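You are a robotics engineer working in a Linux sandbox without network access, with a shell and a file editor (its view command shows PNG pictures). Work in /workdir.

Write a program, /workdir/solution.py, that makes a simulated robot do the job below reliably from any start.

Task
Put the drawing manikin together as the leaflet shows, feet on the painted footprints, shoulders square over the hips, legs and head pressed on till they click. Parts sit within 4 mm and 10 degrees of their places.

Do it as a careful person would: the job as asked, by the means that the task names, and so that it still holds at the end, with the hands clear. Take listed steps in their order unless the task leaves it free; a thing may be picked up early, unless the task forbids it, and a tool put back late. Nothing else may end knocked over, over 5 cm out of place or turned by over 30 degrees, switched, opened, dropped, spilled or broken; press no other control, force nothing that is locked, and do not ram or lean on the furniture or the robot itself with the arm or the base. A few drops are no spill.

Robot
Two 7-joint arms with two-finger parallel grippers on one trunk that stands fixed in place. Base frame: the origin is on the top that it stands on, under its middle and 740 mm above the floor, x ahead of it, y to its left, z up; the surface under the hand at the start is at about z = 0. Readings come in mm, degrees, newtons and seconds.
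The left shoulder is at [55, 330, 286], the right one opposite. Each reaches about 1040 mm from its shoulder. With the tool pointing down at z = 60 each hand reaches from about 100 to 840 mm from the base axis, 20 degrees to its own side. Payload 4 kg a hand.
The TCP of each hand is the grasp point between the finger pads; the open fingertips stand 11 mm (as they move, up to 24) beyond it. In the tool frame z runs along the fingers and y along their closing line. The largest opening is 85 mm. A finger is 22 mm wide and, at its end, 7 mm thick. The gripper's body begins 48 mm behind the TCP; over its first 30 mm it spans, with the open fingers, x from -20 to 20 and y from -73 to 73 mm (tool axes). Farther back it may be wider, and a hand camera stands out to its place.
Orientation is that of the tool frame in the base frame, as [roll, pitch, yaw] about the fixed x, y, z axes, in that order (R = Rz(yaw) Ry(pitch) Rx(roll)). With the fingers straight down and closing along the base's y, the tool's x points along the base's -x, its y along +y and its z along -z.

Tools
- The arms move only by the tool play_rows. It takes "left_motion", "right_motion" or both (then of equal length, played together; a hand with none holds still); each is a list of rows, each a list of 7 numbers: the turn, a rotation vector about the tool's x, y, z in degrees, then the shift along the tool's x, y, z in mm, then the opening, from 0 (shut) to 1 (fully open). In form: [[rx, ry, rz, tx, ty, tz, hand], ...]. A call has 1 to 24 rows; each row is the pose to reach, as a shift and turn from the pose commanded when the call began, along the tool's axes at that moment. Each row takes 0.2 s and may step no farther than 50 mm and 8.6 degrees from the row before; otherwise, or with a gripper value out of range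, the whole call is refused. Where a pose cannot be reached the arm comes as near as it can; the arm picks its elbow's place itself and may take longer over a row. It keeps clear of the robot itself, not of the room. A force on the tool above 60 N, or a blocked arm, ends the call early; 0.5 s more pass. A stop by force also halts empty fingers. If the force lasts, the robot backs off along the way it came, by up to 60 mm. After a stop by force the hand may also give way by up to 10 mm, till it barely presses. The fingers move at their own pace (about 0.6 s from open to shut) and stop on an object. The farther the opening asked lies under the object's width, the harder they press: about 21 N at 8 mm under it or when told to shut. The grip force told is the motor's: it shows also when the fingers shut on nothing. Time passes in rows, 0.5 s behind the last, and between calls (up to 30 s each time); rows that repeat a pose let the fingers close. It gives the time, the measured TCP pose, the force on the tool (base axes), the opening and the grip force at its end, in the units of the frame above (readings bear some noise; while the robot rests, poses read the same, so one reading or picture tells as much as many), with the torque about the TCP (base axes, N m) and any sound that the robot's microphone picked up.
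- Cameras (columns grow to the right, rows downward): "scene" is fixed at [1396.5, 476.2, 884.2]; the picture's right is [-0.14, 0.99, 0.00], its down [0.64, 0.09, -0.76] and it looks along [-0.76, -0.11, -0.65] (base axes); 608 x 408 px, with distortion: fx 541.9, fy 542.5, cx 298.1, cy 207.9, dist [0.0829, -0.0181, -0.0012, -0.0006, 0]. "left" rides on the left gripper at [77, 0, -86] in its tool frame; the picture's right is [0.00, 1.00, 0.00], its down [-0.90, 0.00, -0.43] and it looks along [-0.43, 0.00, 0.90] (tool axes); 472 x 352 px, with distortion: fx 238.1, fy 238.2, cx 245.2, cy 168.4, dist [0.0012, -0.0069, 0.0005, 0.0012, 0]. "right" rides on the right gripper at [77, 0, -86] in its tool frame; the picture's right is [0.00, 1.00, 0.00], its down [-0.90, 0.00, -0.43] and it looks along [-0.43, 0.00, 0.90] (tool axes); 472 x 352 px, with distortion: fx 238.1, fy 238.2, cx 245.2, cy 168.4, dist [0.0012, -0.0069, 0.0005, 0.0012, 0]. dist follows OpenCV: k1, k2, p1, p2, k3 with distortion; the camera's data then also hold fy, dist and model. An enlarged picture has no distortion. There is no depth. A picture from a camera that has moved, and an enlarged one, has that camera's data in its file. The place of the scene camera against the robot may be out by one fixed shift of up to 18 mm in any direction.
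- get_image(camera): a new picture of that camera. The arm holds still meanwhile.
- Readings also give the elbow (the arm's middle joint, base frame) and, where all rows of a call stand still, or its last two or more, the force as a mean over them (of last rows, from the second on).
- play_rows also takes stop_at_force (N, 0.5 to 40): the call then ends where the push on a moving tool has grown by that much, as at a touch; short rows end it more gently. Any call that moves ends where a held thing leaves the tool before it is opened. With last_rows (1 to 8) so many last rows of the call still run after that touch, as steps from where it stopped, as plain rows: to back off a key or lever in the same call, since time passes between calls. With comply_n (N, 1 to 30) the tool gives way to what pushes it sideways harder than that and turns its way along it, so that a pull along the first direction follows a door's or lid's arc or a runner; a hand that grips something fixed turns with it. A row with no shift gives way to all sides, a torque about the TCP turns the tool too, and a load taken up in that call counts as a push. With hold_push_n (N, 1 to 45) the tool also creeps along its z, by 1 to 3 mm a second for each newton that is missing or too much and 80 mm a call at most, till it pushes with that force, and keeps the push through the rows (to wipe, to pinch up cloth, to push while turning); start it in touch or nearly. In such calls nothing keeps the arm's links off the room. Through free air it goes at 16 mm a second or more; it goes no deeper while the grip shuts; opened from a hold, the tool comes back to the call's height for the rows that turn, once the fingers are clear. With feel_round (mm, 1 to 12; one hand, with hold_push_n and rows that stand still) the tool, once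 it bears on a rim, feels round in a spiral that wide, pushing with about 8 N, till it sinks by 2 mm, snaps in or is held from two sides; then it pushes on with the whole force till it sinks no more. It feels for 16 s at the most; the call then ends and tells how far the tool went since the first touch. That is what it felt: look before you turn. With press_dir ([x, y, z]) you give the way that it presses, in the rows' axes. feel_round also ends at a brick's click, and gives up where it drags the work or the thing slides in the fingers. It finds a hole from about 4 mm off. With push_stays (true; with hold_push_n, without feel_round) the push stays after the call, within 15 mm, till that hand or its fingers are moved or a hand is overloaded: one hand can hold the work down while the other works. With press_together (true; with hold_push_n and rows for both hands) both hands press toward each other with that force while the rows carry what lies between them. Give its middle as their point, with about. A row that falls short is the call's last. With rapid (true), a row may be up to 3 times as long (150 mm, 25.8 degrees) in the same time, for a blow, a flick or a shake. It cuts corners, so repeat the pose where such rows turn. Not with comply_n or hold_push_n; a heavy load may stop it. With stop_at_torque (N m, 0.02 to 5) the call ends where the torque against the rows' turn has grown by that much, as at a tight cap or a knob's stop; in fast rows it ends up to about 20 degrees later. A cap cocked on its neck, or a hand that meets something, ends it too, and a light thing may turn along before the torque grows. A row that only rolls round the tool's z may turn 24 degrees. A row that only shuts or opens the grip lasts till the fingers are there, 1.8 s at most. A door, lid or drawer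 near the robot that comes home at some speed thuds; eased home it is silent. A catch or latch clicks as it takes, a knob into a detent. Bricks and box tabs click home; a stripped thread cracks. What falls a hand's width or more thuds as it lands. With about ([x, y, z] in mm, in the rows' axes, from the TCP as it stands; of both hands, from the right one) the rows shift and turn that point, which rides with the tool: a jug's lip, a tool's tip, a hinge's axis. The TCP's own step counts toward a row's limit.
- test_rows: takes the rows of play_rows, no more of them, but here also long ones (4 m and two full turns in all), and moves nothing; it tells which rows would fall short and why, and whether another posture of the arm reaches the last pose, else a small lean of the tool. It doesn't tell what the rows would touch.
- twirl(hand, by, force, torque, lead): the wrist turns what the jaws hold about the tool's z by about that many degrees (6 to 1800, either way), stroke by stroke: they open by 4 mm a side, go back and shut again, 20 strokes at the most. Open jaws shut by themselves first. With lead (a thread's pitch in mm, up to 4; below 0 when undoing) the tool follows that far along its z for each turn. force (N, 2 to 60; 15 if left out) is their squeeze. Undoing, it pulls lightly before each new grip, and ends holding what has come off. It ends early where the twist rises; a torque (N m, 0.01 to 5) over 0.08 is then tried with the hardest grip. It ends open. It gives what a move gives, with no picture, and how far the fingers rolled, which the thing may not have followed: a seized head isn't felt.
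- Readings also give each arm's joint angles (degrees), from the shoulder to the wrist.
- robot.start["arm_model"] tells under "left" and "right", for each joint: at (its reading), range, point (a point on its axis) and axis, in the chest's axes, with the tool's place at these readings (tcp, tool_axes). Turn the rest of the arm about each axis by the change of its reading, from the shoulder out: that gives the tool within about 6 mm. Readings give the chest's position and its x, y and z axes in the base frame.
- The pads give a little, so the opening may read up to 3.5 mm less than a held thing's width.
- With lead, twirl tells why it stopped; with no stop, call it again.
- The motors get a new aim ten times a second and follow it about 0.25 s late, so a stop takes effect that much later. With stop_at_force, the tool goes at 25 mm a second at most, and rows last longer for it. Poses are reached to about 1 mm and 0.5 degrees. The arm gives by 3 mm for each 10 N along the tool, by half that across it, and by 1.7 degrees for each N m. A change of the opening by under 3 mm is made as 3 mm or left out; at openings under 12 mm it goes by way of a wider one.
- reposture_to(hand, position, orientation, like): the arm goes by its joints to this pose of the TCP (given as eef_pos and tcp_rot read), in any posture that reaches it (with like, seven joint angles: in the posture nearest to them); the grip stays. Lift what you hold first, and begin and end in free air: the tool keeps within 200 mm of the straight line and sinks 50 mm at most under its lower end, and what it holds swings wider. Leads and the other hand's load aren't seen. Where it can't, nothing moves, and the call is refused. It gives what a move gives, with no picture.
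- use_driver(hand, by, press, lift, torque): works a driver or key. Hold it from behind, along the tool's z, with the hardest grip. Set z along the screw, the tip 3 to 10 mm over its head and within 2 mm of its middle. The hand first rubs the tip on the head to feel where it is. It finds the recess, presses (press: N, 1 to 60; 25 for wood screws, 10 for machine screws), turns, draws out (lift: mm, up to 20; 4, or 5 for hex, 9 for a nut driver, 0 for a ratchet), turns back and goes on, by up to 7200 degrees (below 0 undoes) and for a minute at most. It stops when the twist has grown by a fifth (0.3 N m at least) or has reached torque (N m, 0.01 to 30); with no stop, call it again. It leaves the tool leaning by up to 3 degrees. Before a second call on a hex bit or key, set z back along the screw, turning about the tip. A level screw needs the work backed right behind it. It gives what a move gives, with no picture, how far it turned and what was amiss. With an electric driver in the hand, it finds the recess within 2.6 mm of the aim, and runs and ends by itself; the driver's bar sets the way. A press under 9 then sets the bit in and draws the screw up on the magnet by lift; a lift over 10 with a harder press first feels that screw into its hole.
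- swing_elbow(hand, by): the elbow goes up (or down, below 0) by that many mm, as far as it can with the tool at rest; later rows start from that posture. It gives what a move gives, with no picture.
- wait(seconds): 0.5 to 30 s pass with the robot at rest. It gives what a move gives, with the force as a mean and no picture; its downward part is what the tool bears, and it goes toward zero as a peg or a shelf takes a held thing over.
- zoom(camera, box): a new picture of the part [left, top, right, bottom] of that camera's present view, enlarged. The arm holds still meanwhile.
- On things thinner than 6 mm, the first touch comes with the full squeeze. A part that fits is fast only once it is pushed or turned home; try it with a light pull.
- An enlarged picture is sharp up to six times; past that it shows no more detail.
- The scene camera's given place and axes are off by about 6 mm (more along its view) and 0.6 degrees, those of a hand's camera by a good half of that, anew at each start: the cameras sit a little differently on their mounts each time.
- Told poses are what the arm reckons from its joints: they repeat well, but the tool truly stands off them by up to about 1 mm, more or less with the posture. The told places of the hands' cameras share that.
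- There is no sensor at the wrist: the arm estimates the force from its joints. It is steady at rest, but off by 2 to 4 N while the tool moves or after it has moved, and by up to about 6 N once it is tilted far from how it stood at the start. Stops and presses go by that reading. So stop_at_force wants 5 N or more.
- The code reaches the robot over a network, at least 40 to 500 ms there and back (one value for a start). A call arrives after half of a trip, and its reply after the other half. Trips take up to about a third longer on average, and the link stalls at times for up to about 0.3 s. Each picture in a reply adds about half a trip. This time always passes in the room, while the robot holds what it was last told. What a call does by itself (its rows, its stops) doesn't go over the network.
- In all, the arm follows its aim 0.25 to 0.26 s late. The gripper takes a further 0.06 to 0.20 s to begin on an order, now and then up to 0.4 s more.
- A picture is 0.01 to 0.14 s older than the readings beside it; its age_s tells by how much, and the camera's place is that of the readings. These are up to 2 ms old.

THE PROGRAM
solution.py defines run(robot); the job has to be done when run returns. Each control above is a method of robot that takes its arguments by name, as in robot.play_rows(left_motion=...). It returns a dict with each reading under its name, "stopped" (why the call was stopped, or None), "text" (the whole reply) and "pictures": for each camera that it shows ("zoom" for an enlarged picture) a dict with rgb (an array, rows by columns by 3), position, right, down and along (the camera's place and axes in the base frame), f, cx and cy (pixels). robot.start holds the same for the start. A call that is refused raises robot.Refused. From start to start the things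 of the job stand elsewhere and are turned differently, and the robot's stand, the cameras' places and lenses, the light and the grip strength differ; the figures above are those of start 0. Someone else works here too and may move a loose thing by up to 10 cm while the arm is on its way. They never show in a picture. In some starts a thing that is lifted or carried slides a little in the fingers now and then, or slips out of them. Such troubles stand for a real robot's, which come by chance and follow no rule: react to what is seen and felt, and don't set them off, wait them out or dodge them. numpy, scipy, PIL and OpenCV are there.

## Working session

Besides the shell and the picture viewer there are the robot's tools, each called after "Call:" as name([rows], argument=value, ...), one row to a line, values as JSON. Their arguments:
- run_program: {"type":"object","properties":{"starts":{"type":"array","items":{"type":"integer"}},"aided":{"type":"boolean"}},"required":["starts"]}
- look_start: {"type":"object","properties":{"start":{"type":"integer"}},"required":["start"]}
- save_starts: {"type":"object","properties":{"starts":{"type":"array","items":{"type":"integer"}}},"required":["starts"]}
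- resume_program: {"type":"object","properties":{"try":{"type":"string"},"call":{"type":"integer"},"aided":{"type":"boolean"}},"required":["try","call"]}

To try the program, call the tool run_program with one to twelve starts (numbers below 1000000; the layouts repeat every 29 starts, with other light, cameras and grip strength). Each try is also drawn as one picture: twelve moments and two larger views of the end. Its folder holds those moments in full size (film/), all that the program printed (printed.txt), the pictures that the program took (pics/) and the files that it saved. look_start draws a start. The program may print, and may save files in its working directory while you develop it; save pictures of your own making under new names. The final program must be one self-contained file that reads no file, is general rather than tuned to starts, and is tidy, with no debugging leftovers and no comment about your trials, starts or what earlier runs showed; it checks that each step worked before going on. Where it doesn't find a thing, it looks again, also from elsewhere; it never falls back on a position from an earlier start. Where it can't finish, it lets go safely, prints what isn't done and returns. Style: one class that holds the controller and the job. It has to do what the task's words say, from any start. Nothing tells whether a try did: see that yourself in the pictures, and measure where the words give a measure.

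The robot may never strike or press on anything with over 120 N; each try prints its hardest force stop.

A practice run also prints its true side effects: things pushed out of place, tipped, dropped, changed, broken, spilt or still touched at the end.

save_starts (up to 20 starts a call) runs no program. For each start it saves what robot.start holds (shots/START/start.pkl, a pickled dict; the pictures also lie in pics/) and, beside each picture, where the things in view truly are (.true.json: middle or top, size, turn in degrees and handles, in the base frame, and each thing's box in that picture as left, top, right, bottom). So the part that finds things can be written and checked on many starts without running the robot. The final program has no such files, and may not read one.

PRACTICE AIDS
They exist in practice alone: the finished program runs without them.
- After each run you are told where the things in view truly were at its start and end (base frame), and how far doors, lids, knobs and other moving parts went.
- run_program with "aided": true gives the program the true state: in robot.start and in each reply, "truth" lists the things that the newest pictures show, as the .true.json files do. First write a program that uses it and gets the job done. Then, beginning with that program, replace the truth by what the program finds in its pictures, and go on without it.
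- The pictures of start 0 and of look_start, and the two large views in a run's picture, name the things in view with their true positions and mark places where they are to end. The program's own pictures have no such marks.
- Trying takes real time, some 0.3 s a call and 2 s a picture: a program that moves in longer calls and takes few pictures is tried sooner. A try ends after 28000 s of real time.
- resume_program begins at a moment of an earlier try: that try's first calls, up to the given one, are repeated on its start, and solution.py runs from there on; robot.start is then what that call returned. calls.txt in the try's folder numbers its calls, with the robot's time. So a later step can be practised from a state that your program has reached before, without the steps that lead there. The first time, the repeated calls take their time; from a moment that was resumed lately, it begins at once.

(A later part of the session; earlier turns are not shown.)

View /workdir/runs/042_start284/film.png

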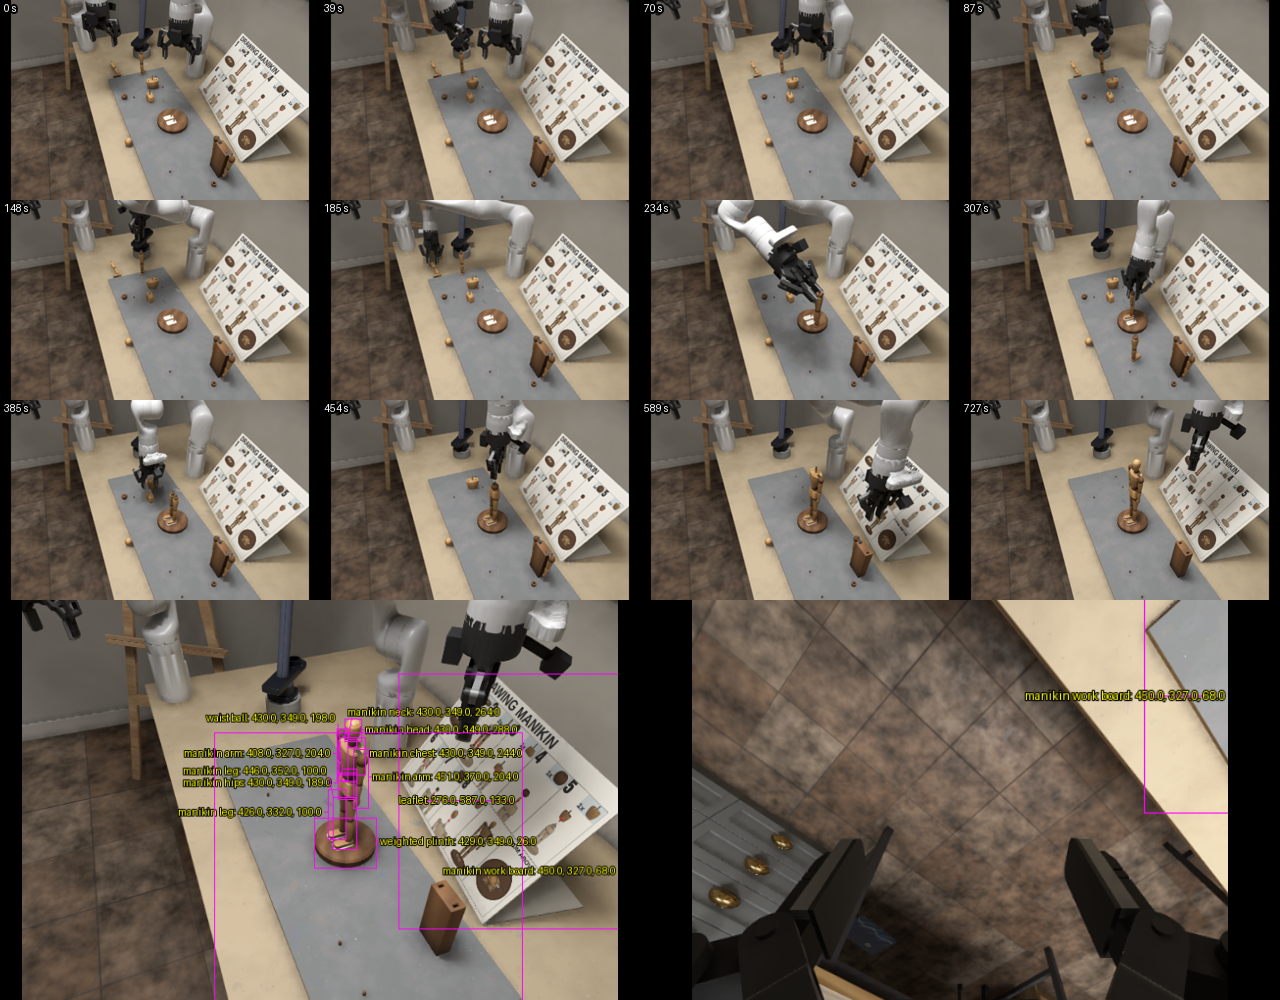

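```bash
cd /workdir && cat src/30_motion.py
```

```text
# ---------------------------------------------------------------- the controller and the job

class ManikinBuilder:
    """Finds the parts, takes them one by one and seats them. A step that fails raises RuntimeError."""

    def __init__(self, robot):
        self.robot = robot
        self.readings = dict(robot.start)
        chest = pose(robot.start["chest position"], np.array(robot.start["chest axes"]).T)
        self.arms = {hand: read_arm(robot.start["arm_model"][hand], chest, self.joints(hand)) for hand in HANDS}
        self.opening = {hand: MAX_OPENING for hand in HANDS}
        self.mount = {hand: CAMERA_MOUNT for hand in HANDS}
        self.mount_share = {hand: 0.35 for hand in HANDS}
        self.grey = {hand: np.zeros(2) for hand in HANDS}
        self.near = self.far = self.hand = None
        self.board = self.workplace = np.eye(4)
        self.figure = [SimpleNamespace(kind="plinth", place=PLINTH_ON_BOARD, seat=np.eye(4))]
        self.loose = [SimpleNamespace(kind="rack", place=RACK_ON_BOARD)]
        self.loose += [SimpleNamespace(kind="arm", place=slot, merit=2) for slot in RACK_SLOTS]
        self.held = self.unchecked = None
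        self.overviews = []
        self.last_seen = []
        self.aim, self.failed_aims = np.eye(4), []
        self.clicks = self.reaches = self.surprises = 0
        self.random = np.random.default_rng(0)
        self.trail = {hand: [] for hand in HANDS}
        self.shunned = {hand: [] for hand in HANDS}
        self.cut_off = []
        self.wedged = False

    # ------------------------------------------------------------ readings

    def call(self, name, **arguments):
        """Calls the robot, and keeps track of its readings and of the part that it holds."""
        reply = getattr(self.robot, name)(**arguments)
        self.readings.update(reply)
        self.clicks += any("heard" in line and "snap" in line for line in reply.get("text", "").splitlines())
        if self.held is not None:
            self.held.place = self.tool(self.held.hand) @ self.held.hold
        return reply

    def tool(self, hand):
        axes = Rotation.from_euler("xyz", self.readings[hand + "_tcp_rot"], degrees=True).as_matrix()
        return pose(self.readings[hand + "_eef_pos"], axes)

    def joints(self, hand):
        return np.array(self.readings[hand + "_joint angles"], float)

    def width(self, hand):
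        return float(self.readings[hand + "_grip_width"])

    def is_gripping(self, hand):
        return self.opening[hand] == 0 and self.width(hand) >= 5

    def check_grip(self):
        """Gives up the held part if the fingers have lost it."""
        if self.held is not None and self.width(self.held.hand) < 5:
            lost, self.held = self.held, None
            self.last_seen = [lost.place[:3, 3]]
            raise RuntimeError(f"the {lost.kind} has left the fingers")

    # ------------------------------------------------------------ clearance

    def robot_blocks(self, hand):
        """The trunk and the other arm."""
        other = HANDS[1 - HANDS.index(hand)]
        points, _, tools = forward(self.arms[other], self.joints(other)[None])
        blocks = [rod((0, 0, -50), (0, 0, 80), 65), rod((0, 0, 0), (0, 0, 1000), 38)]
        chain = [points[0, 1] * (1, 1, 0), points[0, 1], points[0, 3], points[0, 5], apply(tools[0], (0, 0, -140))]
        blocks += [rod(a - 55 * unit(b - a), b + 55 * unit(b - a), 70) for a, b in zip(chain, chain[1:])]
        return blocks + [block(tools[0] @ shift(z=-12), (22, 75, 38)), block(tools[0] @ shift(22, 0, -117), (92, 80, 69), 40)]

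    def obstacles(self, hand, but=None, headroom=13):
        """All that a hand has to keep clear of. The leaflet gets a wide berth unless attempts keep failing."""
        blocks = self.robot_blocks(hand) + room_blocks(self.workplace, headroom)
        blocks.append(block(self.board @ shift(z=5), (380, 150, 5)))
        berth = np.interp(len(self.failed_aims), (0, 2, 6), (12, 3, -5))
        for thing in self.loose + self.figure:
            if thing.kind == "leaflet":
                blocks.append(block(thing.place @ LEAFLET_LEAN @ shift(0, 12, 150), (210 + berth, 14 + berth / 2, 149 + berth)))
            elif thing is not but:
                blocks += body_blocks(SHAPES[thing.kind], thing.place)
        return blocks

    def moving_spheres(self, hand, opening=None):
        """Spheres that cover the hand, as it is and as it is to open, and what it holds."""
        spheres = [hand_spheres(self.width(hand))]
        if opening is not None:
            spheres.append(hand_spheres(opening))
        if self.held is not None and self.held.hand == hand:
            spheres.append(body_spheres(SHAPES[self.held.kind], self.held.hold))
        return np.vstack(spheres)

    def room(self, hand, joints, blocks, spheres):
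        """For each posture, its gap to each obstacle and, last, a measure of the room that the arm leaves itself."""
        arm = self.arms[hand]
        points, axes, tools = forward(arm, joints)
        on_hand, (on_links, radii) = carry(tools, spheres[:, :3]), link_spheres(points, axes)
        found = np.minimum(gaps(on_hand, spheres[:, 3], blocks), gaps(on_links, radii + LINK_MARGIN, blocks))
        own = [(segment_distance(on_hand, arm.shoulder, end) - spheres[:, 3]).min(1) - 55
               for end in (points[:, 3], points[:, 1] * (1, 1, 0))]
        own += [2 * np.abs(joints - posture).max(1) - 12 for posture in self.shunned[hand]]
        return np.column_stack([found, np.minimum(np.min(own + [5 * (limit_room(arm, joints) - 3)], 0), 60)])

    def path_room(self, hand, joints, path, blocks, spheres):
        """The room (steps, n, obstacles) along a path of rows from each posture, and the postures at its end."""
        traced, reached = [joints], np.ones(len(joints), bool)
        for goal in path:
            joints, miss = approach(self.arms[hand], joints, goal, 2)
            traced.append(joints)
            reached &= miss < 2.5
        if len(joints) == 1:
            traced = [a + (b - a) * s for a, b in zip(traced, traced[1:]) for s in (0, 0.25, 0.5, 0.75)] + traced[-1:]
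        room = self.room(hand, np.vstack(traced), blocks, spheres).reshape(len(traced), len(joints), len(blocks) + 1)
        room[:, ~reached] = -1e3
        return room, joints

    def path_test(self, hand, stops, blocks, spheres, then=None):
        """A function that tells, for postures at the first of some poses, whether rows lead through the rest."""
        path = [p for a, b in zip(stops, stops[1:]) for p in between(a, b, step=30)]

        def passable(joints, slack=0.0):
            room, ends = self.path_room(hand, joints, path, blocks, spheres)
            fit = (room[:, :, :-1].min((0, 2)) > -0.5 - slack) & (room[:, :, -1].min(0) > 5 - 2 * slack)
            return fit & then(ends, slack) if then and fit.any() else fit
        return passable

    @staticmethod
    def roomy(room, tight_start=True, tight_end=True):
        """Whether paths keep a margin, which may dwindle only toward an end that is tight anyway."""
        wanted = np.full(room.shape, 8.0)
        if tight_start:
            wanted = np.minimum(wanted, np.maximum(np.maximum.accumulate(room) - 4, np.clip(room[0] - 1.5, -45, 1)))
        if tight_end:
            wanted = np.minimum(wanted, np.maximum(np.maximum.accumulate(room[::-1])[::-1] - 4, 1))
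        return (room >= wanted).all((0, 2))

    # ------------------------------------------------------------ planning

    def lifted(self, hand, tool, height):
        """The tool pose raised to a height and drawn to where the arm reaches it."""
        result = tool.copy()
        result[2, 3] = max(tool[2, 3], height)
        way = result[:3, 3] - WRIST_TO_TCP * result[:3, 2] - self.arms[hand].shoulder
        out = np.linalg.norm(way[:2])
        farthest = np.sqrt(max(700.0 ** 2 - way[2] ** 2, 1.0))
        if height > tool[2, 3] and out > farthest:
            result[:2, 3] -= way[:2] * (1 - farthest / out)
        return result

    def safe_height(self, spheres, *tools):
        """The tool's height at which it passes over any loose part, wherever that may have been put."""
        kinds = self.missing()[self.held is not None:]
        top = max([SHAPES[kind].points[:, 2].max() for kind in kinds] + [40])
        return top + 22 + max((spheres[:, 3] - spheres[:, :3] @ tool[2, :3]).max() for tool in tools)

    def crossings(self, hand, goal, spheres):
        """Pairs of poses over the tool and over a goal, from the lowest safe height up."""
        start = self.tool(hand)
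        lowest = min(start[2, 3], goal[2, 3])
        if np.linalg.norm(goal[:2, 3] - start[:2, 3]) > 110:
            lowest = max(lowest, self.safe_height(spheres, start, goal))
        heights = [lowest] + [h for h in (130, 190, 250, 310, 370, 440) if h > lowest + 20]
        return [(self.lifted(hand, start, h), self.lifted(hand, goal, h)) for h in heights]

    def plan_rows(self, hand, goal, then, blocks, spheres):
        """A way to a pose by rows alone, or None."""
        start, now = self.tool(hand), self.joints(hand)[None]
        for long_way in (False, True):
            for a, b in self.crossings(hand, goal, spheres):
                path = between(start, a, step=35) + between(a, b, long_way) + between(b, goal, step=35)
                room, end = self.path_room(hand, now, path, blocks, spheres)
                if self.roomy(room)[0] and then(end, 3)[0]:
                    return path, [], []
        return None

    def ramps(self, hand, goals, then, blocks, spheres):
        """The postures to which rows lead up from the tool, and those from which they lead down to any of some goals.

        Each comes with these rows and a drawback. The present posture and those at the goals need no rows."""
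        start, now, arm = self.tool(hand), self.joints(hand), self.arms[hand]
        rises, sinks = [SimpleNamespace(joints=now, rows=[start], drawback=TIGHT)], []
        for a, _ in self.crossings(hand, goals[0], spheres):
            rows = between(start, a, step=35)
            room, top = self.path_room(hand, now[None], rows, blocks, spheres)
            if self.roomy(room)[0] and hand_gap(a[None], spheres + (0, 0, 0, SWING), blocks)[0] >= 4:
                rises.append(SimpleNamespace(joints=top[0], rows=rows, drawback=len(rows)))
        for rank, goal in enumerate(goals):
            for b, drawback in [(goal, TIGHT)] + [(b, 0) for _, b in self.crossings(hand, goal, spheres)]:
                options, rows = postures(arm, b), between(b, goal, step=35)
                if len(options) and hand_gap(b[None], spheres + (0, 0, 0, SWING), blocks)[0] >= 2:
                    room, end = self.path_room(hand, options, rows, blocks, spheres)
                    fit = self.roomy(room, tight_start=False) & then(goal)(end)
                    drawbacks = drawback + 12 * rank + len(rows) + 2 * (60 - room[0].min(1)) + np.abs(options[:, 4])
                    sinks += [SimpleNamespace(joints=q, rows=rows, drawback=d) for q, d in zip(options[fit], drawbacks[fit])]
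        return rises, sinks

    def can_sweep(self, hand, a, b, blocks, spheres):
        """Whether the joints can turn evenly from one posture to another, the tool near its straight line."""
        places = forward(self.arms[hand], np.linspace(a, b, 12))[2][:, :3, 3]
        straight = np.linspace(places[0], places[-1], len(places))
        if np.linalg.norm(places - straight, axis=1).max() > 150 or places[:, 2].min() < straight[:, 2].min() - 30:
            return False
        count = max(np.abs(b - a).max() / 3, np.linalg.norm(np.diff(places, axis=0), axis=1).max() * 0.7)
        return self.roomy(self.room(hand, np.linspace(a, b, int(count) + 3), blocks, spheres)[:, None])[0]

    def wriggle(self, hand, joints, blocks, spheres):
        """Small steps of the tool that lead from a posture to more room, each with the posture that it leaves."""
        arm, height = self.arms[hand], self.safe_height(spheres, turn("x", 180))
        joints, tools = joints[None, None], forward(arm, joints[None])[2][None]
        floors, steps = np.minimum(self.room(hand, joints[0], blocks, spheres) - 1.5, 8), np.zeros((1, 6))
        for size in np.geomspace(2, 14, 30).clip(0, 10):
            i = self.random.integers(len(steps), size=90)
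            steps = 1.3 * unit(steps[i]) + self.random.normal(0, 0.5, (90, 6))
            goals = tools[i, -1] @ motions(unit(steps) * size * (1.6, 1.6, 1.6, 0.35, 0.35, 0.7))
            reached, miss = approach(arm, joints[i, -1], goals, 2)
            room = self.room(hand, reached, blocks, spheres)
            lack = np.maximum(36 - room, 0) ** 2 / 20
            lack = lack.sum(1) + np.maximum(height - goals[:, 2, 3], 0) / 4 + tilt(goals) / 2
            best = [j for j in lack.argsort() if miss[j] < 1 and (room[j] >= floors[i[j]]).all()][:9]
            if not best:
                break
            joints, tools = (np.hstack([old[i], new[:, None]])[best] for old, new in ((joints, reached), (tools, goals)))
            floors, steps = np.maximum(floors[i], np.minimum(room - 4, 8))[best], steps[best]
        return list(tools[0]), joints[0]

    def winding_ramps(self, hand, ramps, blocks, spheres):
        """Ramps that wind out of the tight postures among some others; their rows lead outward."""
        found, starts = [], []
        for ramp in ramps:
            if ramp.drawback >= TIGHT and len(starts) < 4 and all(np.abs(ramp.joints - q).max() > 30 for q in starts):
                starts.append(ramp.joints)
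                rows, joints = self.wriggle(hand, ramp.joints, blocks, spheres)
                free = self.room(hand, joints, blocks, spheres + (0, 0, 0, SWING)).min(1) > 2
                found += [SimpleNamespace(joints=joints[i], rows=rows[:i + 1], drawback=ramp.drawback - TIGHT / 2 + 2 * i)
                          for i in np.flatnonzero(free)[::-4]]
        return found

    def roadmap(self, hand, rises, sinks, blocks, spheres, density):
        """Postures, those of the rises and sinks first, and pairs of them that are near each other, with costs.

        density: how many postures are tried for every 20 degrees of the first joint, besides those passed before."""
        arm, ends = self.arms[hand], np.array([ramp.joints for ramp in rises + sinks])
        outermost = [max(ramps, key=lambda ramp: len(ramp.rows)).joints for ramps in (rises, sinks)]
        wide = np.vstack([swung(np.array(outermost)), hanging_postures(arm, self.random)])
        wide = wide[rough_gap(arm, wide, blocks) > 0]
        wide = np.vstack([wide[wide[:, 0] // 20 == i][:density] for i in range(-9, 9)] + self.trail[hand])
        wide = wide[self.room(hand, wide, blocks, spheres).min(1) >= 9]
        nodes = np.vstack([ends, wide])
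        weighted = nodes * JOINT_SWEEPS
        nearest = len(ends) + KDTree(weighted[len(ends):]).query(weighted, 30)[1]
        pairs = np.column_stack([np.arange(nearest.size) // 30, nearest.ravel()])
        pairs = np.unique(np.vstack([pairs, pairs[:, ::-1]]), axis=0)
        pairs = pairs[(pairs[:, 1] >= len(rises)) & ((pairs[:, 0] < len(rises)) | (pairs[:, 0] >= len(ends)))]
        clear = np.minimum(rough_gap(arm, nodes, blocks)[pairs].min(1) - 1, 0)
        pairs = pairs[rough_gap(arm, nodes[pairs].mean(1), blocks) > clear]
        low = forward(arm, nodes)[2][:, 2, 3] < self.safe_height(spheres, turn("x", 180))
        costs = 15 + np.linalg.norm(weighted[pairs[:, 0]] - weighted[pairs[:, 1]], axis=1) + 60 * low[pairs[:, 1]]
        return nodes, pairs, costs

    def find_detour(self, hand, rises, sinks, blocks, spheres, density):
        """A way from one of some rises through the roadmap to one of some sinks, or None."""
        nodes, pairs, costs = self.roadmap(hand, rises, sinks, blocks, spheres, density)
        origin, sound = len(nodes), set()
        pairs = np.vstack([pairs, [(origin, i) for i in range(len(rises))]])
        costs = np.r_[costs, [rise.drawback for rise in rises]]
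        for _ in range(1000):
            graph = csr_matrix((costs, pairs.T), shape=(origin + 1,) * 2)
            total, before = dijkstra(graph, indices=origin, return_predecessors=True)
            total = total[len(rises):][:len(sinks)] + [sink.drawback for sink in sinks]
            if total.min() > 1e6:
                break
            route = [len(rises) + total.argmin()]
            while route[0] >= len(rises):
                route.insert(0, before[route[0]])
            for i, j in set(zip(route, route[1:])) - sound:
                if self.can_sweep(hand, nodes[i], nodes[j], blocks, spheres):
                    sound.add((i, j))
                else:
                    costs[(pairs[:, 0] == i) & (pairs[:, 1] == j)] = 2e6
            if sound.issuperset(zip(route, route[1:])):
                return rises[route[0]].rows, self.straighten(hand, nodes[route], blocks, spheres), sinks[total.argmin()].rows
        return None

    def straighten(self, hand, route, blocks, spheres):
        """A route of postures without needless stops or wrist turns; its start is left out."""
        even = route.copy()
        even[:, 6] = np.linspace(route[0, 6], route[-1, 6], len(route))
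        if all(self.can_sweep(hand, a, b, blocks, spheres) for a, b in zip(even, even[1:])):
            route = even
        kept = [0]
        while kept[-1] < len(route) - 1:
            kept.append(next(j for j in range(len(route) - 1, kept[-1], -1) if j == kept[-1] + 1
                             or self.can_sweep(hand, route[kept[-1]], route[j], blocks, spheres)))
        return list(route[kept[1:]])

    def plan_travel(self, hand, goals, then, spheres):
        """A way to one of some poses, as rows, postures and rows again, that leaves the arm fit for what follows.

        then(goal)(joints) tells for postures at a goal whether the next moves can be made from them."""
        blocks, feasible = self.obstacles(hand), []
        for goal in goals:
            ends = postures(self.arms[hand], goal) if len(feasible) < 7 else []
            if len(ends) and (then(goal)(ends) & (self.room(hand, ends, blocks, spheres).min(1) > 1)).any():
                feasible.append(goal)
                way = self.plan_rows(hand, goal, then(goal), blocks, spheres)
                if way is not None:
                    return way
        rises, sinks = self.ramps(hand, feasible[:4], then, blocks, spheres) if feasible else ([], [])
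        if not sinks:
            return None
        wide = spheres + (0, 0, 0, SWING)
        pairs = [(rise.drawback + sink.drawback + np.abs(rise.joints - sink.joints).max(), rise, sink)
                 for rise in rises for sink in sinks]
        for _, rise, sink in sorted(pairs, key=lambda pair: pair[0])[:30]:
            if self.can_sweep(hand, rise.joints, sink.joints, blocks, wide):
                return rise.rows, [sink.joints], sink.rows
        sinks.sort(key=lambda sink: sink.drawback)
        for density, headroom in ((220, 13), (400, 3), (700, -4)):
            blocks = self.obstacles(hand, headroom=headroom)
            rises += self.winding_ramps(hand, rises, blocks, spheres)
            sinks += [changed(ramp, rows=ramp.rows[::-1]) for ramp in self.winding_ramps(hand, sinks, blocks, spheres)]
            way = self.find_detour(hand, rises, sinks, blocks, wide, density)
            if way is not None:
                return way
        self.cut_off += [sink.joints[:3:2] for sink in sinks]
        return None

    # ------------------------------------------------------------ motion

    def play(self, hand, path, opening=None, **options):
        """Plays tool poses as rows, with the fingers going to an opening in mm. Returns the last reply."""
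        if opening is not None:
            self.opening[hand] = opening
        grip = float(np.clip(self.opening[hand] / MAX_OPENING, 0, 1))
        start = self.tool(hand)
        size = int(np.ceil(len(path) / np.ceil(len(path) / 24)))
        for first in range(0, len(path), size):
            steps = [inverse(start) @ goal for goal in path[first:first + size]]
            rows = [[*Rotation.from_matrix(s[:3, :3]).as_rotvec(degrees=True).tolist(), *s[:3, 3].tolist(), grip]
                    for s in steps]
            reply = self.call("play_rows", **{hand + "_motion": rows}, **options)
            self.check_grip()
            start = start @ steps[-1]
            if reply["stopped"] or apart(self.tool(hand), start)[0] > 15:
                break
        return reply

    def line(self, hand, goal, step=45.0, opening=None, **options):
        return self.play(hand, between(self.tool(hand), goal, step=step), opening, **options)

    def set_grip(self, hand, opening):
        return self.play(hand, [self.tool(hand)], opening)

    def follow(self, hand, path, opening=None):
        """Plays a path, if it moves at all, and lets the arm settle. Tells whether the tool is at its end."""
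        start = self.tool(hand)
        path = [p for p, q in zip(path, [start] + path) if max(apart(p, q)) > 0.3]
        if not path and opening in (None, self.opening[hand]):
            return True
        path = path or [start]
        reply = self.play(hand, path + path[-1:], opening)
        if reply["stopped"] or "leant on" in reply["text"]:
            self.shunned[hand].append(self.joints(hand))
            reached = np.argmin([sum(apart(self.tool(hand), p)) for p in path])
            self.wedged = bool(self.line(hand, ([start] * 2 + path)[reached], step=10)["stopped"])
            return False
        distance, angle = apart(self.tool(hand), path[-1])
        return distance < 4 and angle < 2

    def turn_joints(self, hand, joints):
        """Sends the arm to a posture. Tells whether it was stopped on the way."""
        goal = forward(self.arms[hand], joints[None])[2][0]
        try:
            reply = self.call("reposture_to", hand=hand, position=goal[:3, 3].tolist(), orientation=angles(goal),
                              like=joints.tolist())
        except self.robot.Refused:
            return False
        self.check_grip()
        return bool(reply["stopped"])

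    def reposture(self, hand, joints):
        """Changes the arm's posture, in stages so short that it picks no way of its own. Tells whether it got there."""
        stages = int(np.abs(joints - self.joints(hand)).max() / 50) + 1
        for stage in np.linspace(self.joints(hand), joints, stages + 1)[1:]:
            start = self.joints(hand)
            self.trail[hand] += [start, (start + stage) / 2]
            if self.turn_joints(hand, stage):
                self.shunned[hand].append(self.joints(hand))
                self.wedged = self.turn_joints(hand, start)
                return False
            if np.abs(self.joints(hand) - stage).max() > 9:
                self.shunned[hand].append(stage)
                return False
        return True

    def visit(self, hand, goals, then=None, opening=None):
        """Takes the tool round everything known to one of some poses, the first ones by preference.

        Tells whether it got there; then(goal) gives the test that the posture there has to pass.
        The fingers go to an opening: before the move if it is narrower, else after it."""
        then = then or (lambda goal: lambda joints, slack=0: np.ones(len(joints), bool))
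        narrow = None
        if opening is not None:
            narrow, room = min(opening, self.opening[hand]), hand_gap(np.array(goals), hand_spheres(opening), self.obstacles(hand))
            goals = [goal for goal, gap in zip(goals, room) if gap > 1]
        for _ in range(4):
            way = None if self.wedged else self.plan_travel(hand, goals, then, self.moving_spheres(hand, narrow))
            if way is None:
                return False
            first, route, last = way
            goal = (first + last)[-1]
            if (self.follow(hand, first, narrow) and all(self.reposture(hand, joints) for joints in route)
                    and self.follow(hand, last) and max(apart(self.tool(hand), goal)) < 4
                    and then(goal)(self.joints(hand)[None], 5)[0]):
                return self.follow(hand, [], opening)
        return False

    def visit_nearest(self, hand, goals, then=None, opening=None):
        """As visit, with the poses that are nearest and least slanted first."""
        goals = sorted(goals, key=lambda goal: np.dot(apart(self.tool(hand), goal), (1, 3)) + 3 * tilt(goal))
        return self.visit(hand, goals, then, opening)

    def work_with(self, hand):
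        """Makes a hand the working one, after the other has moved out of its way."""
        if hand != self.hand:
            out, side = 580 if self.hand == self.near else 400, self.arms[self.hand].shoulder[1]
            rests = [shift(out, side + y, 330) @ turn("z", yaw) @ turn("x", 180)
                     for y in (0, -50, 50) for yaw in (90, 180, 270)]
            self.visit_nearest(self.hand, rests)
            self.hand, self.cut_off = hand, []

    def stand_off(self, hand, near, points, then, opening=None):
        """Goes beside and above a pose, for a first look at some points that lie there."""
        blocks, spheres = self.obstacles(hand), self.moving_spheres(hand, opening)
        height = max(self.safe_height(spheres, near), near[2, 3] + 15)
        side = np.copysign(45, (self.arms[hand].shoulder - near[:3, 3]) @ near[:3, 1])
        bases = [near @ shift(z=(height - near[2, 3]) / near[2, 2])] if 10 < tilt(near) < 63 else []
        goals = [self.lifted(hand, base @ shift(x, y), height)
                 for x in (0, -45) for base in bases + [near] for y in (side, -side, 0)] + [near]
        goals = [goal for goal in goals if in_sight(self.preview(hand, goal), points).mean() > 0.35] or goals
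        if not self.visit(hand, goals, lambda goal: self.path_test(hand, [goal, near], blocks, spheres, then), opening):
            raise RuntimeError("the arm finds no way there")
```

```bash
cd /workdir && sed -n 255,380p src/50_job.py; cat dev/driver.py; head -20 runs/042_start272/calls.txt
```

```text
        hand, first = self.hand, self.tool(self.hand)
        for aside in (0, 2, -2, 3.5, -3.5):
            if aside:
                self.play(hand, [first @ shift(y=side * aside)] * 3, stop_at_force=9)
                self.set_grip(hand, 0)
            gripped = self.tool(hand)
            self.play(hand, [shift(z=z) @ gripped for z in (*range(1, 12), *range(12, 37, 3))], stop_at_force=7)
            if self.tool(hand)[2, 3] > gripped[2, 3] + 11 or self.width(hand) < 5:
                return gripped
            self.set_grip(hand, grip.width + grip.play)
        self.line(hand, first @ shift(z=-grip.run_up), step=20)
        raise RuntimeError(f"the {thing.kind} doesn't come free")

    def take(self, things):
        """Takes one of some like parts, from where it rests or from the far hand, and lifts it."""
        hand = self.hand
        thing, grip = self.choose_part(things)
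        stops, passable = self.way_in(thing, grip)
        self.stand_off(hand, stops[0], joined([thing]).points, passable, grip.width + grip.play)
        self.scan(hand, thing)
        if not any(t is thing for t in self.loose):
            self.last_seen = [thing.place[:3, 3]]
            raise RuntimeError(f"the {thing.kind} is not where it was")
        views = [self.look_at(hand, [thing], 10)]
        self.confirm(views, thing)
        for _ in range(3):
            thing, grip = self.choose_part([thing])
            if self.line_up(thing, grip, views):
                break
        else:
            raise RuntimeError(f"can't tell how the {thing.kind} is turned")
        side = self.close_on(thing, grip)
        if hand == self.near and self.is_gripping(self.far):
            self.hand = self.far
            self.let_go()
            self.work_with(hand)
        hold = inverse(self.lift_off(thing, grip, side)) @ thing.place
        thing.hand, thing.site, thing.hold = hand, grip.site, shift(y=-(hold @ grip.site)[1, 3]) @ hold
        thing.place, thing.attempts = self.tool(hand) @ thing.hold, 0
        self.forget(thing)
        self.held = thing
        self.check_grip()
        if not grip.firm:
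            self.set_down()

    def measure_hold(self, view):
        """Sets right how the held part sits in the fingers. Any part may slide there, and a limb may swing far."""
        thing, tool = self.held, self.tool(self.hand)
        views, body = self.amid([view], [thing]), joined([thing])
        pivot, swing = pose((thing.place @ thing.site)[:3, 3], tool[:3, :3]), 4 if PARTS[thing.kind].spins <= 2 else 0.7
        little, much = (3, 0.4, 1, 1, swing, 3), (5, 0.4, 4, 2, 3 * swing, 8)
        swung = [pivot @ turn("y", angle) @ inverse(pivot) for angle in range(-39, 40, 6) if thing.kind in LIMBS]
        best, most = None, 0.3
        for doubt, reach, starts in ((little, 1.5, []), (little, 3, []), (much, 3, []), (much, 4, swung)):
            if most < (0.55 if starts else 0.72):
                moved, share = best_fit(views, body, pivot, doubt, reach, 0.8, starts)
                if share > most + 0.08:
                    best, most = moved, share
        if best is None:
            raise RuntimeError(f"can't tell how the {thing.kind} sits in the fingers")
        if thing.kind in LIMBS and most < 0.85:
            length = best @ pose(pivot[:3, 3], thing.place[:3, :3])
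            rolled = [fit(views, body, pivot, much, 2.5, length @ turn("z", angle) @ inverse(length) @ best)
                      for angle in range(-24, 25, 6)]
            best = max([best] + rolled, key=lambda moved: evidence(views, body, moved) + 8 * (moved is best))
        thing.place = best @ thing.place
        thing.hold = inverse(tool) @ thing.place

    # ------------------------------------------------------------ putting a part down

    def seat_points(self, kind, seat):
        """The points of the figure that show best where a seat is."""
        points = joined(self.support(kind)).points
        return points[points[:, 2] > self.seat_pose(kind, seat)[2, 3] - 40]

    def move_figure(self, first, moved):
        """Notes a motion of a part of the figure, and of all that has been put on since."""
        for thing in self.figure[[t is first for t in self.figure].index(True):]:
            thing.place = moved @ thing.place

    def measure_seat(self, views, kind, seat):
        """Sets the figure's place right from views of the parts that carry a seat. Tells by what motion.

        All views together give the height; the last one, from where the hand is now, has the last word."""
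        support, before, seen = self.support(kind), self.seat_pose(kind, seat), False
        for some, doubt in [(views, (3, 3, 0.7, 0.3, 0.3, 3)), (views[-1:], (0.7, 0.7, 0.2, 0.1, 0.1, 1))][:len(views)]:
            moved, share = self.measure(some, support, self.seat_pose(kind, seat), doubt)
            if share > 0.45:
                self.move_figure(support[0], moved)
                seen = True
        self.surprises = 0 if seen else self.surprises + 1
        if not seen:
            raise RuntimeError(f"the seat of the {kind} is not where it was")
        return self.seat_pose(kind, seat) @ inverse(before)

    def way_down(self, goal):
        """The stops for setting the held part down, and the test that a posture at the first one has to pass."""
        hand, stops = self.hand, self.put_stops(goal, self.held.hold)
        self.aim = stops[2]
        return stops, self.path_test(hand, stops, self.obstacles(hand), jaws(self.width(hand), PUT_PLAY))

    def bring_over(self, goal):
        """Carries the held part to just over its seat, measuring both from two sides."""
        hand, thing, views = self.hand, self.held, []
        stops, passable = self.way_down(goal)
        self.stand_off(hand, stops[0], self.seat_points(thing.kind, goal.seat), passable)
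        for there in (False, True):
            stops, passable = self.way_down(goal)
            if there and not self.visit(hand, stops[:1], lambda _: passable):
                raise RuntimeError(f"the {thing.kind} can't be brought to its place")
            self.measure_hold(self.look_at(hand, [thing], 10))
            views.append(self.look(hand, self.seat_points(thing.kind, goal.seat), 10))
            goal.place = self.measure_seat(views, thing.kind, goal.seat) @ goal.place

    def press(self, force, path, **options):
        """Presses straight down while the tool follows a path."""
        self.play(self.hand, path, hold_push_n=force, press_dir=(-self.tool(self.hand)[2, :3]).tolist(), **options)

    def work_down(self, base, height):
        """Feels round with a gripped part that has stuck, and rocks it about its base, till the tool is at a height."""
        hand, base = self.hand, apply(inverse(self.tool(self.hand)), base)
        if self.tool(hand)[2, 3] > height:
            self.press(11, [self.tool(hand)] * 2, feel_round=4)
        if self.tool(hand)[2, 3] > height:
            self.press(11, [self.tool(hand) @ pose(base) @ turn("y", angle) @ pose(-base)
                            for angle in 6 * np.sin(np.radians(np.arange(0, 361, 20)))])
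import sys; sys.path.insert(0,'/workdir/dev')
import exp
from exp import *
NF=15
def run(robot):
    out=sys.stdout;f=open('detail.txt','w',buffering=1)
    class Tee:
        def write(s,t):
            f.write(t)
            if t.startswith(('Trying','Giving','The ','Not ')): out.write(t[:110]+'\n')
        def flush(s): pass
    sys.stdout=Tee()
    class Short(Logged):
        def step(s):
            if len(s.failed_aims)>=NF: s.wedged=True;raise RuntimeError('enough')
            super().step()
    b=Short(robot)
    try: b.build()
    except Exception: traceback.print_exc(file=f);raise
    finally:
        b.save();sys.stdout=out;print('clock',b.readings['clock'])
1 0.1 s zoom
2 0.2 s zoom
3 0.4 s zoom
4 15.8 s play_rows
5 15.9 s zoom
6 16.0 s zoom
7 16.7 s zoom
8 17.1 s zoom
9 17.3 s zoom
10 17.7 s zoom
11 18.3 s zoom
12 24.1 s zoom
13 29.6 s zoom
14 32.9 s zoom
15 36.2 s zoom
16 42.4 s play_rows
17 43.8 s play_rows
18 45.0 s play_rows
19 46.4 s play_rows
20 46.5 s zoom
```

```bash
cd /workdir && for s in 272 273 281 284; do echo == $s; python3 - <<EOF
import re
L=open('runs/042_start$s/calls.txt').read().splitlines()
prev=None
for l in L:
    m=re.match(r'\s*(\d+)\D+?([\d.]+)\s*s',l)
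    if m:
        t=float(m.group(2))
        if prev is not None and t-prev[0]>14: print(prev[1][:110],'\n   ->',l[:110])
        prev=(t,l)
EOF
done
```

```text
== 272
3 0.4 s zoom 
   -> 4 15.8 s play_rows
81 155.6 s zoom 
   -> 82 187.4 s play_rows
169 385.7 s zoom 
   -> 170 418.6 s reposture_to
== 273
3 0.4 s zoom 
   -> 4 15.5 s play_rows
160 348.6 s zoom 
   -> 161 362.8 s play_rows
237 498.4 s zoom 
   -> 238 512.9 s play_rows
299 642.4 s play_rows 
   -> 300 656.7 s play_rows
313 677.0 s zoom 
   -> 314 694.9 s reposture_to
331 731.2 s play_rows 
   -> 332 765.0 s play_rows
== 281
3 0.6 s zoom 
   -> 4 16.6 s play_rows
44 84.8 s zoom 
   -> 45 103.8 s play_rows
103 240.8 s zoom 
   -> 104 257.2 s reposture_to
181 425.7 s zoom 
   -> 182 440.7 s play_rows
208 503.9 s play_rows 
   -> 209 521.6 s play_rows
== 284
3 0.8 s zoom 
   -> 4 15.3 s play_rows
44 91.8 s zoom 
   -> 45 123.4 s play_rows
```

```bash
cd /workdir && cp solution.py final_ctx15a.py && cp -r src src_ctx15a && cp dev/driver.py solution.py
```

```text
(no output)
```

Call:
run_program(starts=[284,272])

```text
start 284: the program ran to its end; ended at 820 s after 339 calls; force stops 0; side effects: none; picture: runs/043_start284/film.png
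truly, at the start (base frame, mm): manikin hips middle [339.0, 208.0, 41.0], turned 48.0 degrees; waist ball middle [378.0, 98.0, 20.0], turned -114.0 degrees; manikin chest middle [262.0, 185.0, 47.0], turned -53.0 degrees; manikin arm middle [549.0, 539.0, 81.0], turned -135.0 degrees; manikin arm middle [592.0, 582.0, 81.0], turned 45.0 degrees; manikin neck middle [627.0, 562.0, 16.0], turned 119.0 degrees; manikin leg middle [201.0, -68.0, 10.0], turned 49.0 degrees; manikin leg middle [172.0, 90.0, 80.0], turned -85.0 degrees; manikin head middle [592.0, 235.0, 18.0], turned -152.0 degrees; weighted plinth middle [429.0, 349.0, 26.0], turned 45.0 degrees; manikin work board middle [450.0, 327.0, 68.0], turned 45.0 degrees; leaflet middle [276.0, 587.0, 133.0], turned 36.0 degrees
truly, at the end (base frame, mm): manikin hips middle [430.0, 349.0, 189.0], turned 45.0 degrees; waist ball middle [430.0, 348.0, 198.0], turned -74.0 degrees; manikin chest middle [430.0, 348.0, 244.0], turned 44.0 degrees; manikin arm middle [407.0, 327.0, 204.0], turned -136.0 degrees; manikin arm middle [452.0, 370.0, 204.0], turned 44.0 degrees; manikin neck middle [429.0, 348.0, 264.0], turned 79.0 degrees; manikin leg middle [446.0, 352.0, 100.0], turned 45.0 degrees; manikin leg middle [426.0, 332.0, 100.0], turned 45.0 degrees; manikin head middle [430.0, 348.0, 288.0], turned -133.0 degrees; leaflet middle [276.0, 587.0, 133.0], turned 36.0 degrees; weighted plinth middle [429.0, 349.0, 26.0], turned 45.0 degrees; manikin work board middle [450.0, 327.0, 68.0], turned 45.0 degrees
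Trying again: the arm finds no way there.
Trying again: the seat of the leg is not where it was.
Trying again: the seat of the leg is not where it was.
Trying again: the seat of the leg is not where it was.
The manikin is put together.
clock 820.0

start 272: the program ran to its end; ended at 801 s after 352 calls; force stops 0; side effects: none; picture: runs/043_start272/film.png
truly, at the start (base frame, mm): manikin hips middle [663.0, -382.0, 41.0], turned 128.0 degrees; waist ball middle [705.0, -680.0, 10.0], turned -148.0 degrees; manikin chest middle [436.0, -150.0, 47.0], turned -60.0 degrees; manikin arm middle [239.0, -229.0, 81.0], turned -45.0 degrees; manikin arm middle [195.0, -185.0, 81.0], turned 135.0 degrees; manikin neck middle [501.0, -226.0, 16.0], turned -158.0 degrees; manikin leg middle [595.0, -346.0, 80.0], turned -102.0 degrees; manikin leg middle [792.0, -651.0, 20.0], turned -135.0 degrees; manikin head middle [284.0, -271.0, 28.0], turned -71.0 degrees; leaflet middle [275.0, -550.0, 133.0], turned 134.0 degrees; weighted plinth middle [429.0, -348.0, 26.0], turned 135.0 degrees; manikin work board middle [451.0, -327.0, 68.0], turned 135.0 degrees
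truly, at the end (base frame, mm): manikin hips middle [430.0, -349.0, 189.0], turned 135.0 degrees; waist ball middle [430.0, -349.0, 198.0], turned -137.0 degrees; manikin chest middle [430.0, -349.0, 244.0], turned -45.0 degrees; manikin arm middle [452.0, -370.0, 204.0], turned -45.0 degrees; manikin arm middle [408.0, -327.0, 204.0], turned 135.0 degrees; manikin neck middle [430.0, -349.0, 264.0], turned 157.0 degrees; manikin leg middle [426.0, -332.0, 100.0], turned 136.0 degrees; manikin leg middle [446.0, -352.0, 100.0], turned 135.0 degrees; manikin head middle [430.0, -349.0, 288.0], turned -88.0 degrees; leaflet middle [275.0, -550.0, 133.0], turned 134.0 degrees; weighted plinth middle [429.0, -349.0, 26.0], turned 135.0 degrees; manikin work board middle [451.0, -327.0, 68.0], turned 135.0 degrees
Trying again: the arm finds no way there.
Trying again: the fingers missed the ball.
Trying again: the ball is not where it was.
The manikin is put together.
clock 801.2
```

```bash
cd /workdir; for s in 284 272; do echo == $s; grep -n -B14 -A6 "no way there" runs/043_start$s/detail.txt | cut -c1-220; done
```

```text
== 284
19-  68.4 play l 2  [403.5 314.6 302.1] q [-117  -30  -85  100  -30   84 -143] F [-0.1 -0.7 -1.3] w 85.2 0.1 
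20-       identify 22 [-163.   -6.   39.] ['hips'] -> ('hips', array([-163.1,   -6.3,   26.4]), [-0.0, 0.0, 1.0], 1.8) 0.2
21-       identify 23 [-213. -112.   19.] ['ball'] -> ('ball', array([-212.9, -111.3,   19.7]), [-0.0, 0.0, 1.0], 1.8) 0.1
22-       identify 24 [  35. -165.   20.] ['head'] -> ('head', array([  35.1, -164.4,   19.6]), [0.0, 0.0, 1.0], 1.96) 0.2
23-  72.9 play l 5  [333.9 150.7 307. ] q [-107  -40  -90   90  -34  107 -163] F [-0.4  0.9  0. ] w 85.2 0.0 
24-       identify 26 [-458. -100.   10.] ['leg'] -> ('leg', array([-454.4,  -94.2,   10. ]), [1.0, -0.01, 0.01], 1.8) 6.5
25-       identify 27 [-361.   21.   78.] ['leg'] -> ('leg', array([-357.7,   24. ,   78.5]), [-0.0, -0.01, 1.0], 1.56) 5.5
26-       identify 28 [-235.   30.   49.] ['chest'] -> ('chest', array([-233. ,   33.2,   37.2]), [-0.0, 0.0, 1.0], 1.94) 0.4
27-       identify 29 [-163.   -6.   39.] ['hips'] -> ('hips', array([-161.6,   -5.5,   26.4]), [-0.0, 0.01, 1.0], 1.63) 0.1
28-       identify 30 [-213. -111.   20.] ['ball'] -> ('ball', array([-211.8, -110.7,   19.8]), [-0.0, 0.0, 1.0], 1.95) 0.1
29-  91.4 play l 10  [566.5 477.4 301.1] q [-167  -45 -107   64  -43   97 -132] F [-0.7 -1.3  0.9] w 85.2 0.0 
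30-       identify 32 [  35. -164.   20.] ['head'] -> ('head', array([  34.8, -165.6,   19.7]), [0.0, -0.0, 1.0], 1.9) 0.2
31-       identify 33 [288.  41.  20.] [] -> ('neck', array([290.5,  40.9,  16. ]), [-0.0, -0.0, 1.0], 1.89) 3.2
32-===== grip leg 2 ('cost', 274, 'width', 22.7, 'at', array([ 15.4,   3.9, 123.5]), 'z', array([-0.5, -0.1, -0.9]), 'y', array([ 0.2, -1. ,  0. ]), 'tilt', 60) 4.6
33:Trying again: the arm finds no way there.
34-===== grip leg 2 ('cost', 317, 'width', 22.7, 'at', array([ 20.2,   5.2, 115.6]), 'z', array([-0.9, -0.2, -0.3]), 'y', array([-0.2,  1. ,  0. ]), 'tilt', 21) 5.0
35- 124.2 play l 2  [566.4 477.2 301. ] q [-167  -45 -107   64  -43   97 -132] F [-0.6 -1.1  0.9] w 36.4 0.0 
36- 127.2 repo l 0  [455.5 506.8 330.5] q [-159  -46  -86   76  -38  101  -90] F [ 0.9  0.1 -1.7] w 36.4 0.0 
37- 130.1 repo l 0  [348.4 496.  364.7] q [-151  -45  -68   87  -32  104  -50] F [ 0.9  0.  -0.9] w 36.4 0.1 
38- 133.1 repo l 0  [257.8 451.7 382.1] q [-141  -45  -48   99  -26  107   -9] F [ 0.3  1.2 -0.4] w 36.4 0.0 
39- 136.2 repo l 0  [194.4 388.6 376.4] q [-135  -47  -28  110  -21  112   34] F [ 1.2  0.9 -0.5] w 36.4 0.0 
== 272
57- 141.6 play r 17  [ 450.6 -351.2  280.4] q [-148  -18 -129   96  -15   72   82] F [-1.5  1.9  1.6] w 22.4 40.1 
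58-       fit measure_seat 51 ['plinth'] [-0.6  1.3 -0.3] [0.  0.1 0.2] 0.99
59- 144.7 play r 4  [ 411.4 -331.2  186.7] q [-146  -19 -132  114  -18   54   84] F [-1.2 -0.2  0.7] w 22.4 39.7 
60-       fit measure_seat 53 ['plinth'] [ 0.1 -0.  -0.5] [ 0.  -0.1  0.2] 0.95
61-       fit measure_seat 53 ['plinth'] [ 0.3 -0.3  0.1] [ 0.   0.  -0.1] 0.99
62- 149.2 play r 7 {'stop_at_force': 8} [ 419.2 -339.1  163.7] q [-149  -23 -133  114  -21   51   88] F [-2.   1.4  1.1] w 22.4 39.5 
63- 151.9 play r 9 {'stop_at_force': 7} [ 419.8 -338.9  150.7] q [-151  -24 -134  116  -23   48   90] F [-2.3  2.1  1.6] w 22.4 39.7 ["stopped in row 9 (right hand): the force on the tool changed by as much as was asked;
64- 153.5 play r 5 {'hold_push_n': 22} [ 420.3 -338.3  149.3] q [-151  -24 -134  116  -24   48   91] F [-6.6  3.2 20.7] w 22.4 39.8 ['heard: snap']
65- 155.5 play r 1  [ 419.6 -338.2  148.5] q [-151  -24 -134  116  -24   48   91] F [-0.7  1.1  0.7] w 29.6 0.0 
66- 156.9 play r 4  [ 419.7 -338.8  196.2] q [-146  -20 -130  111  -19   56   86] F [-2.2  0.3  0.9] w 29.6 0.1 
67-       fit measure_seat 54 ['plinth'] [-0.3  0.1  0.3] [ 0.   0.1 -0.1] 1.0
68-       fit inspect 54 ['leg'] [ 0.2 -0.2  1.6] [0.3 0.3 0.9] 0.78
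69-===== grip leg 1 None 0.1
70-===== grip leg 84 ('cost', 352, 'width', 17.5, 'at', array([ -0. , -17.7,  43.3]), 'z', array([0. , 1. , 0.3]), 'y', array([-1.,  0., -0.]), 'tilt', 16) 2.1
71:Trying again: the arm finds no way there.
72-===== grip leg 1 None 0.1
73-===== grip leg 84 ('cost', 361, 'width', 17.5, 'at', array([ -0. , -17.7,  43.3]), 'z', array([0. , 1. , 0.3]), 'y', array([ 1., -0., -0.]), 'tilt', 16) 2.0
74- 188.8 play r 6  [ 419.6 -339.7  369.2] q [-140  -10 -126   88   -8   86   75] F [-2.1  1.3 -0.4] w 29.6 0.1 
75- 191.7 repo r 0  [ 334.3 -220.6  306.7] q [-94 -20 -92 101 -17  84  62] F [-1.7  0.2  0.5] w 29.6 0.0 
76- 194.5 repo r 0  [ 221.4 -150.3  295.1] q [-49 -30 -59 115 -26  83  48] F [-0.8 -0.5  0.5] w 29.6 0.1 
77- 197.4 repo r 0  [ 161.9 -192.8  323.9] q [  0 -27 -29 119 -12  82  33] F [-1.4  0.3  1. ] w 29.6 0.1 
```

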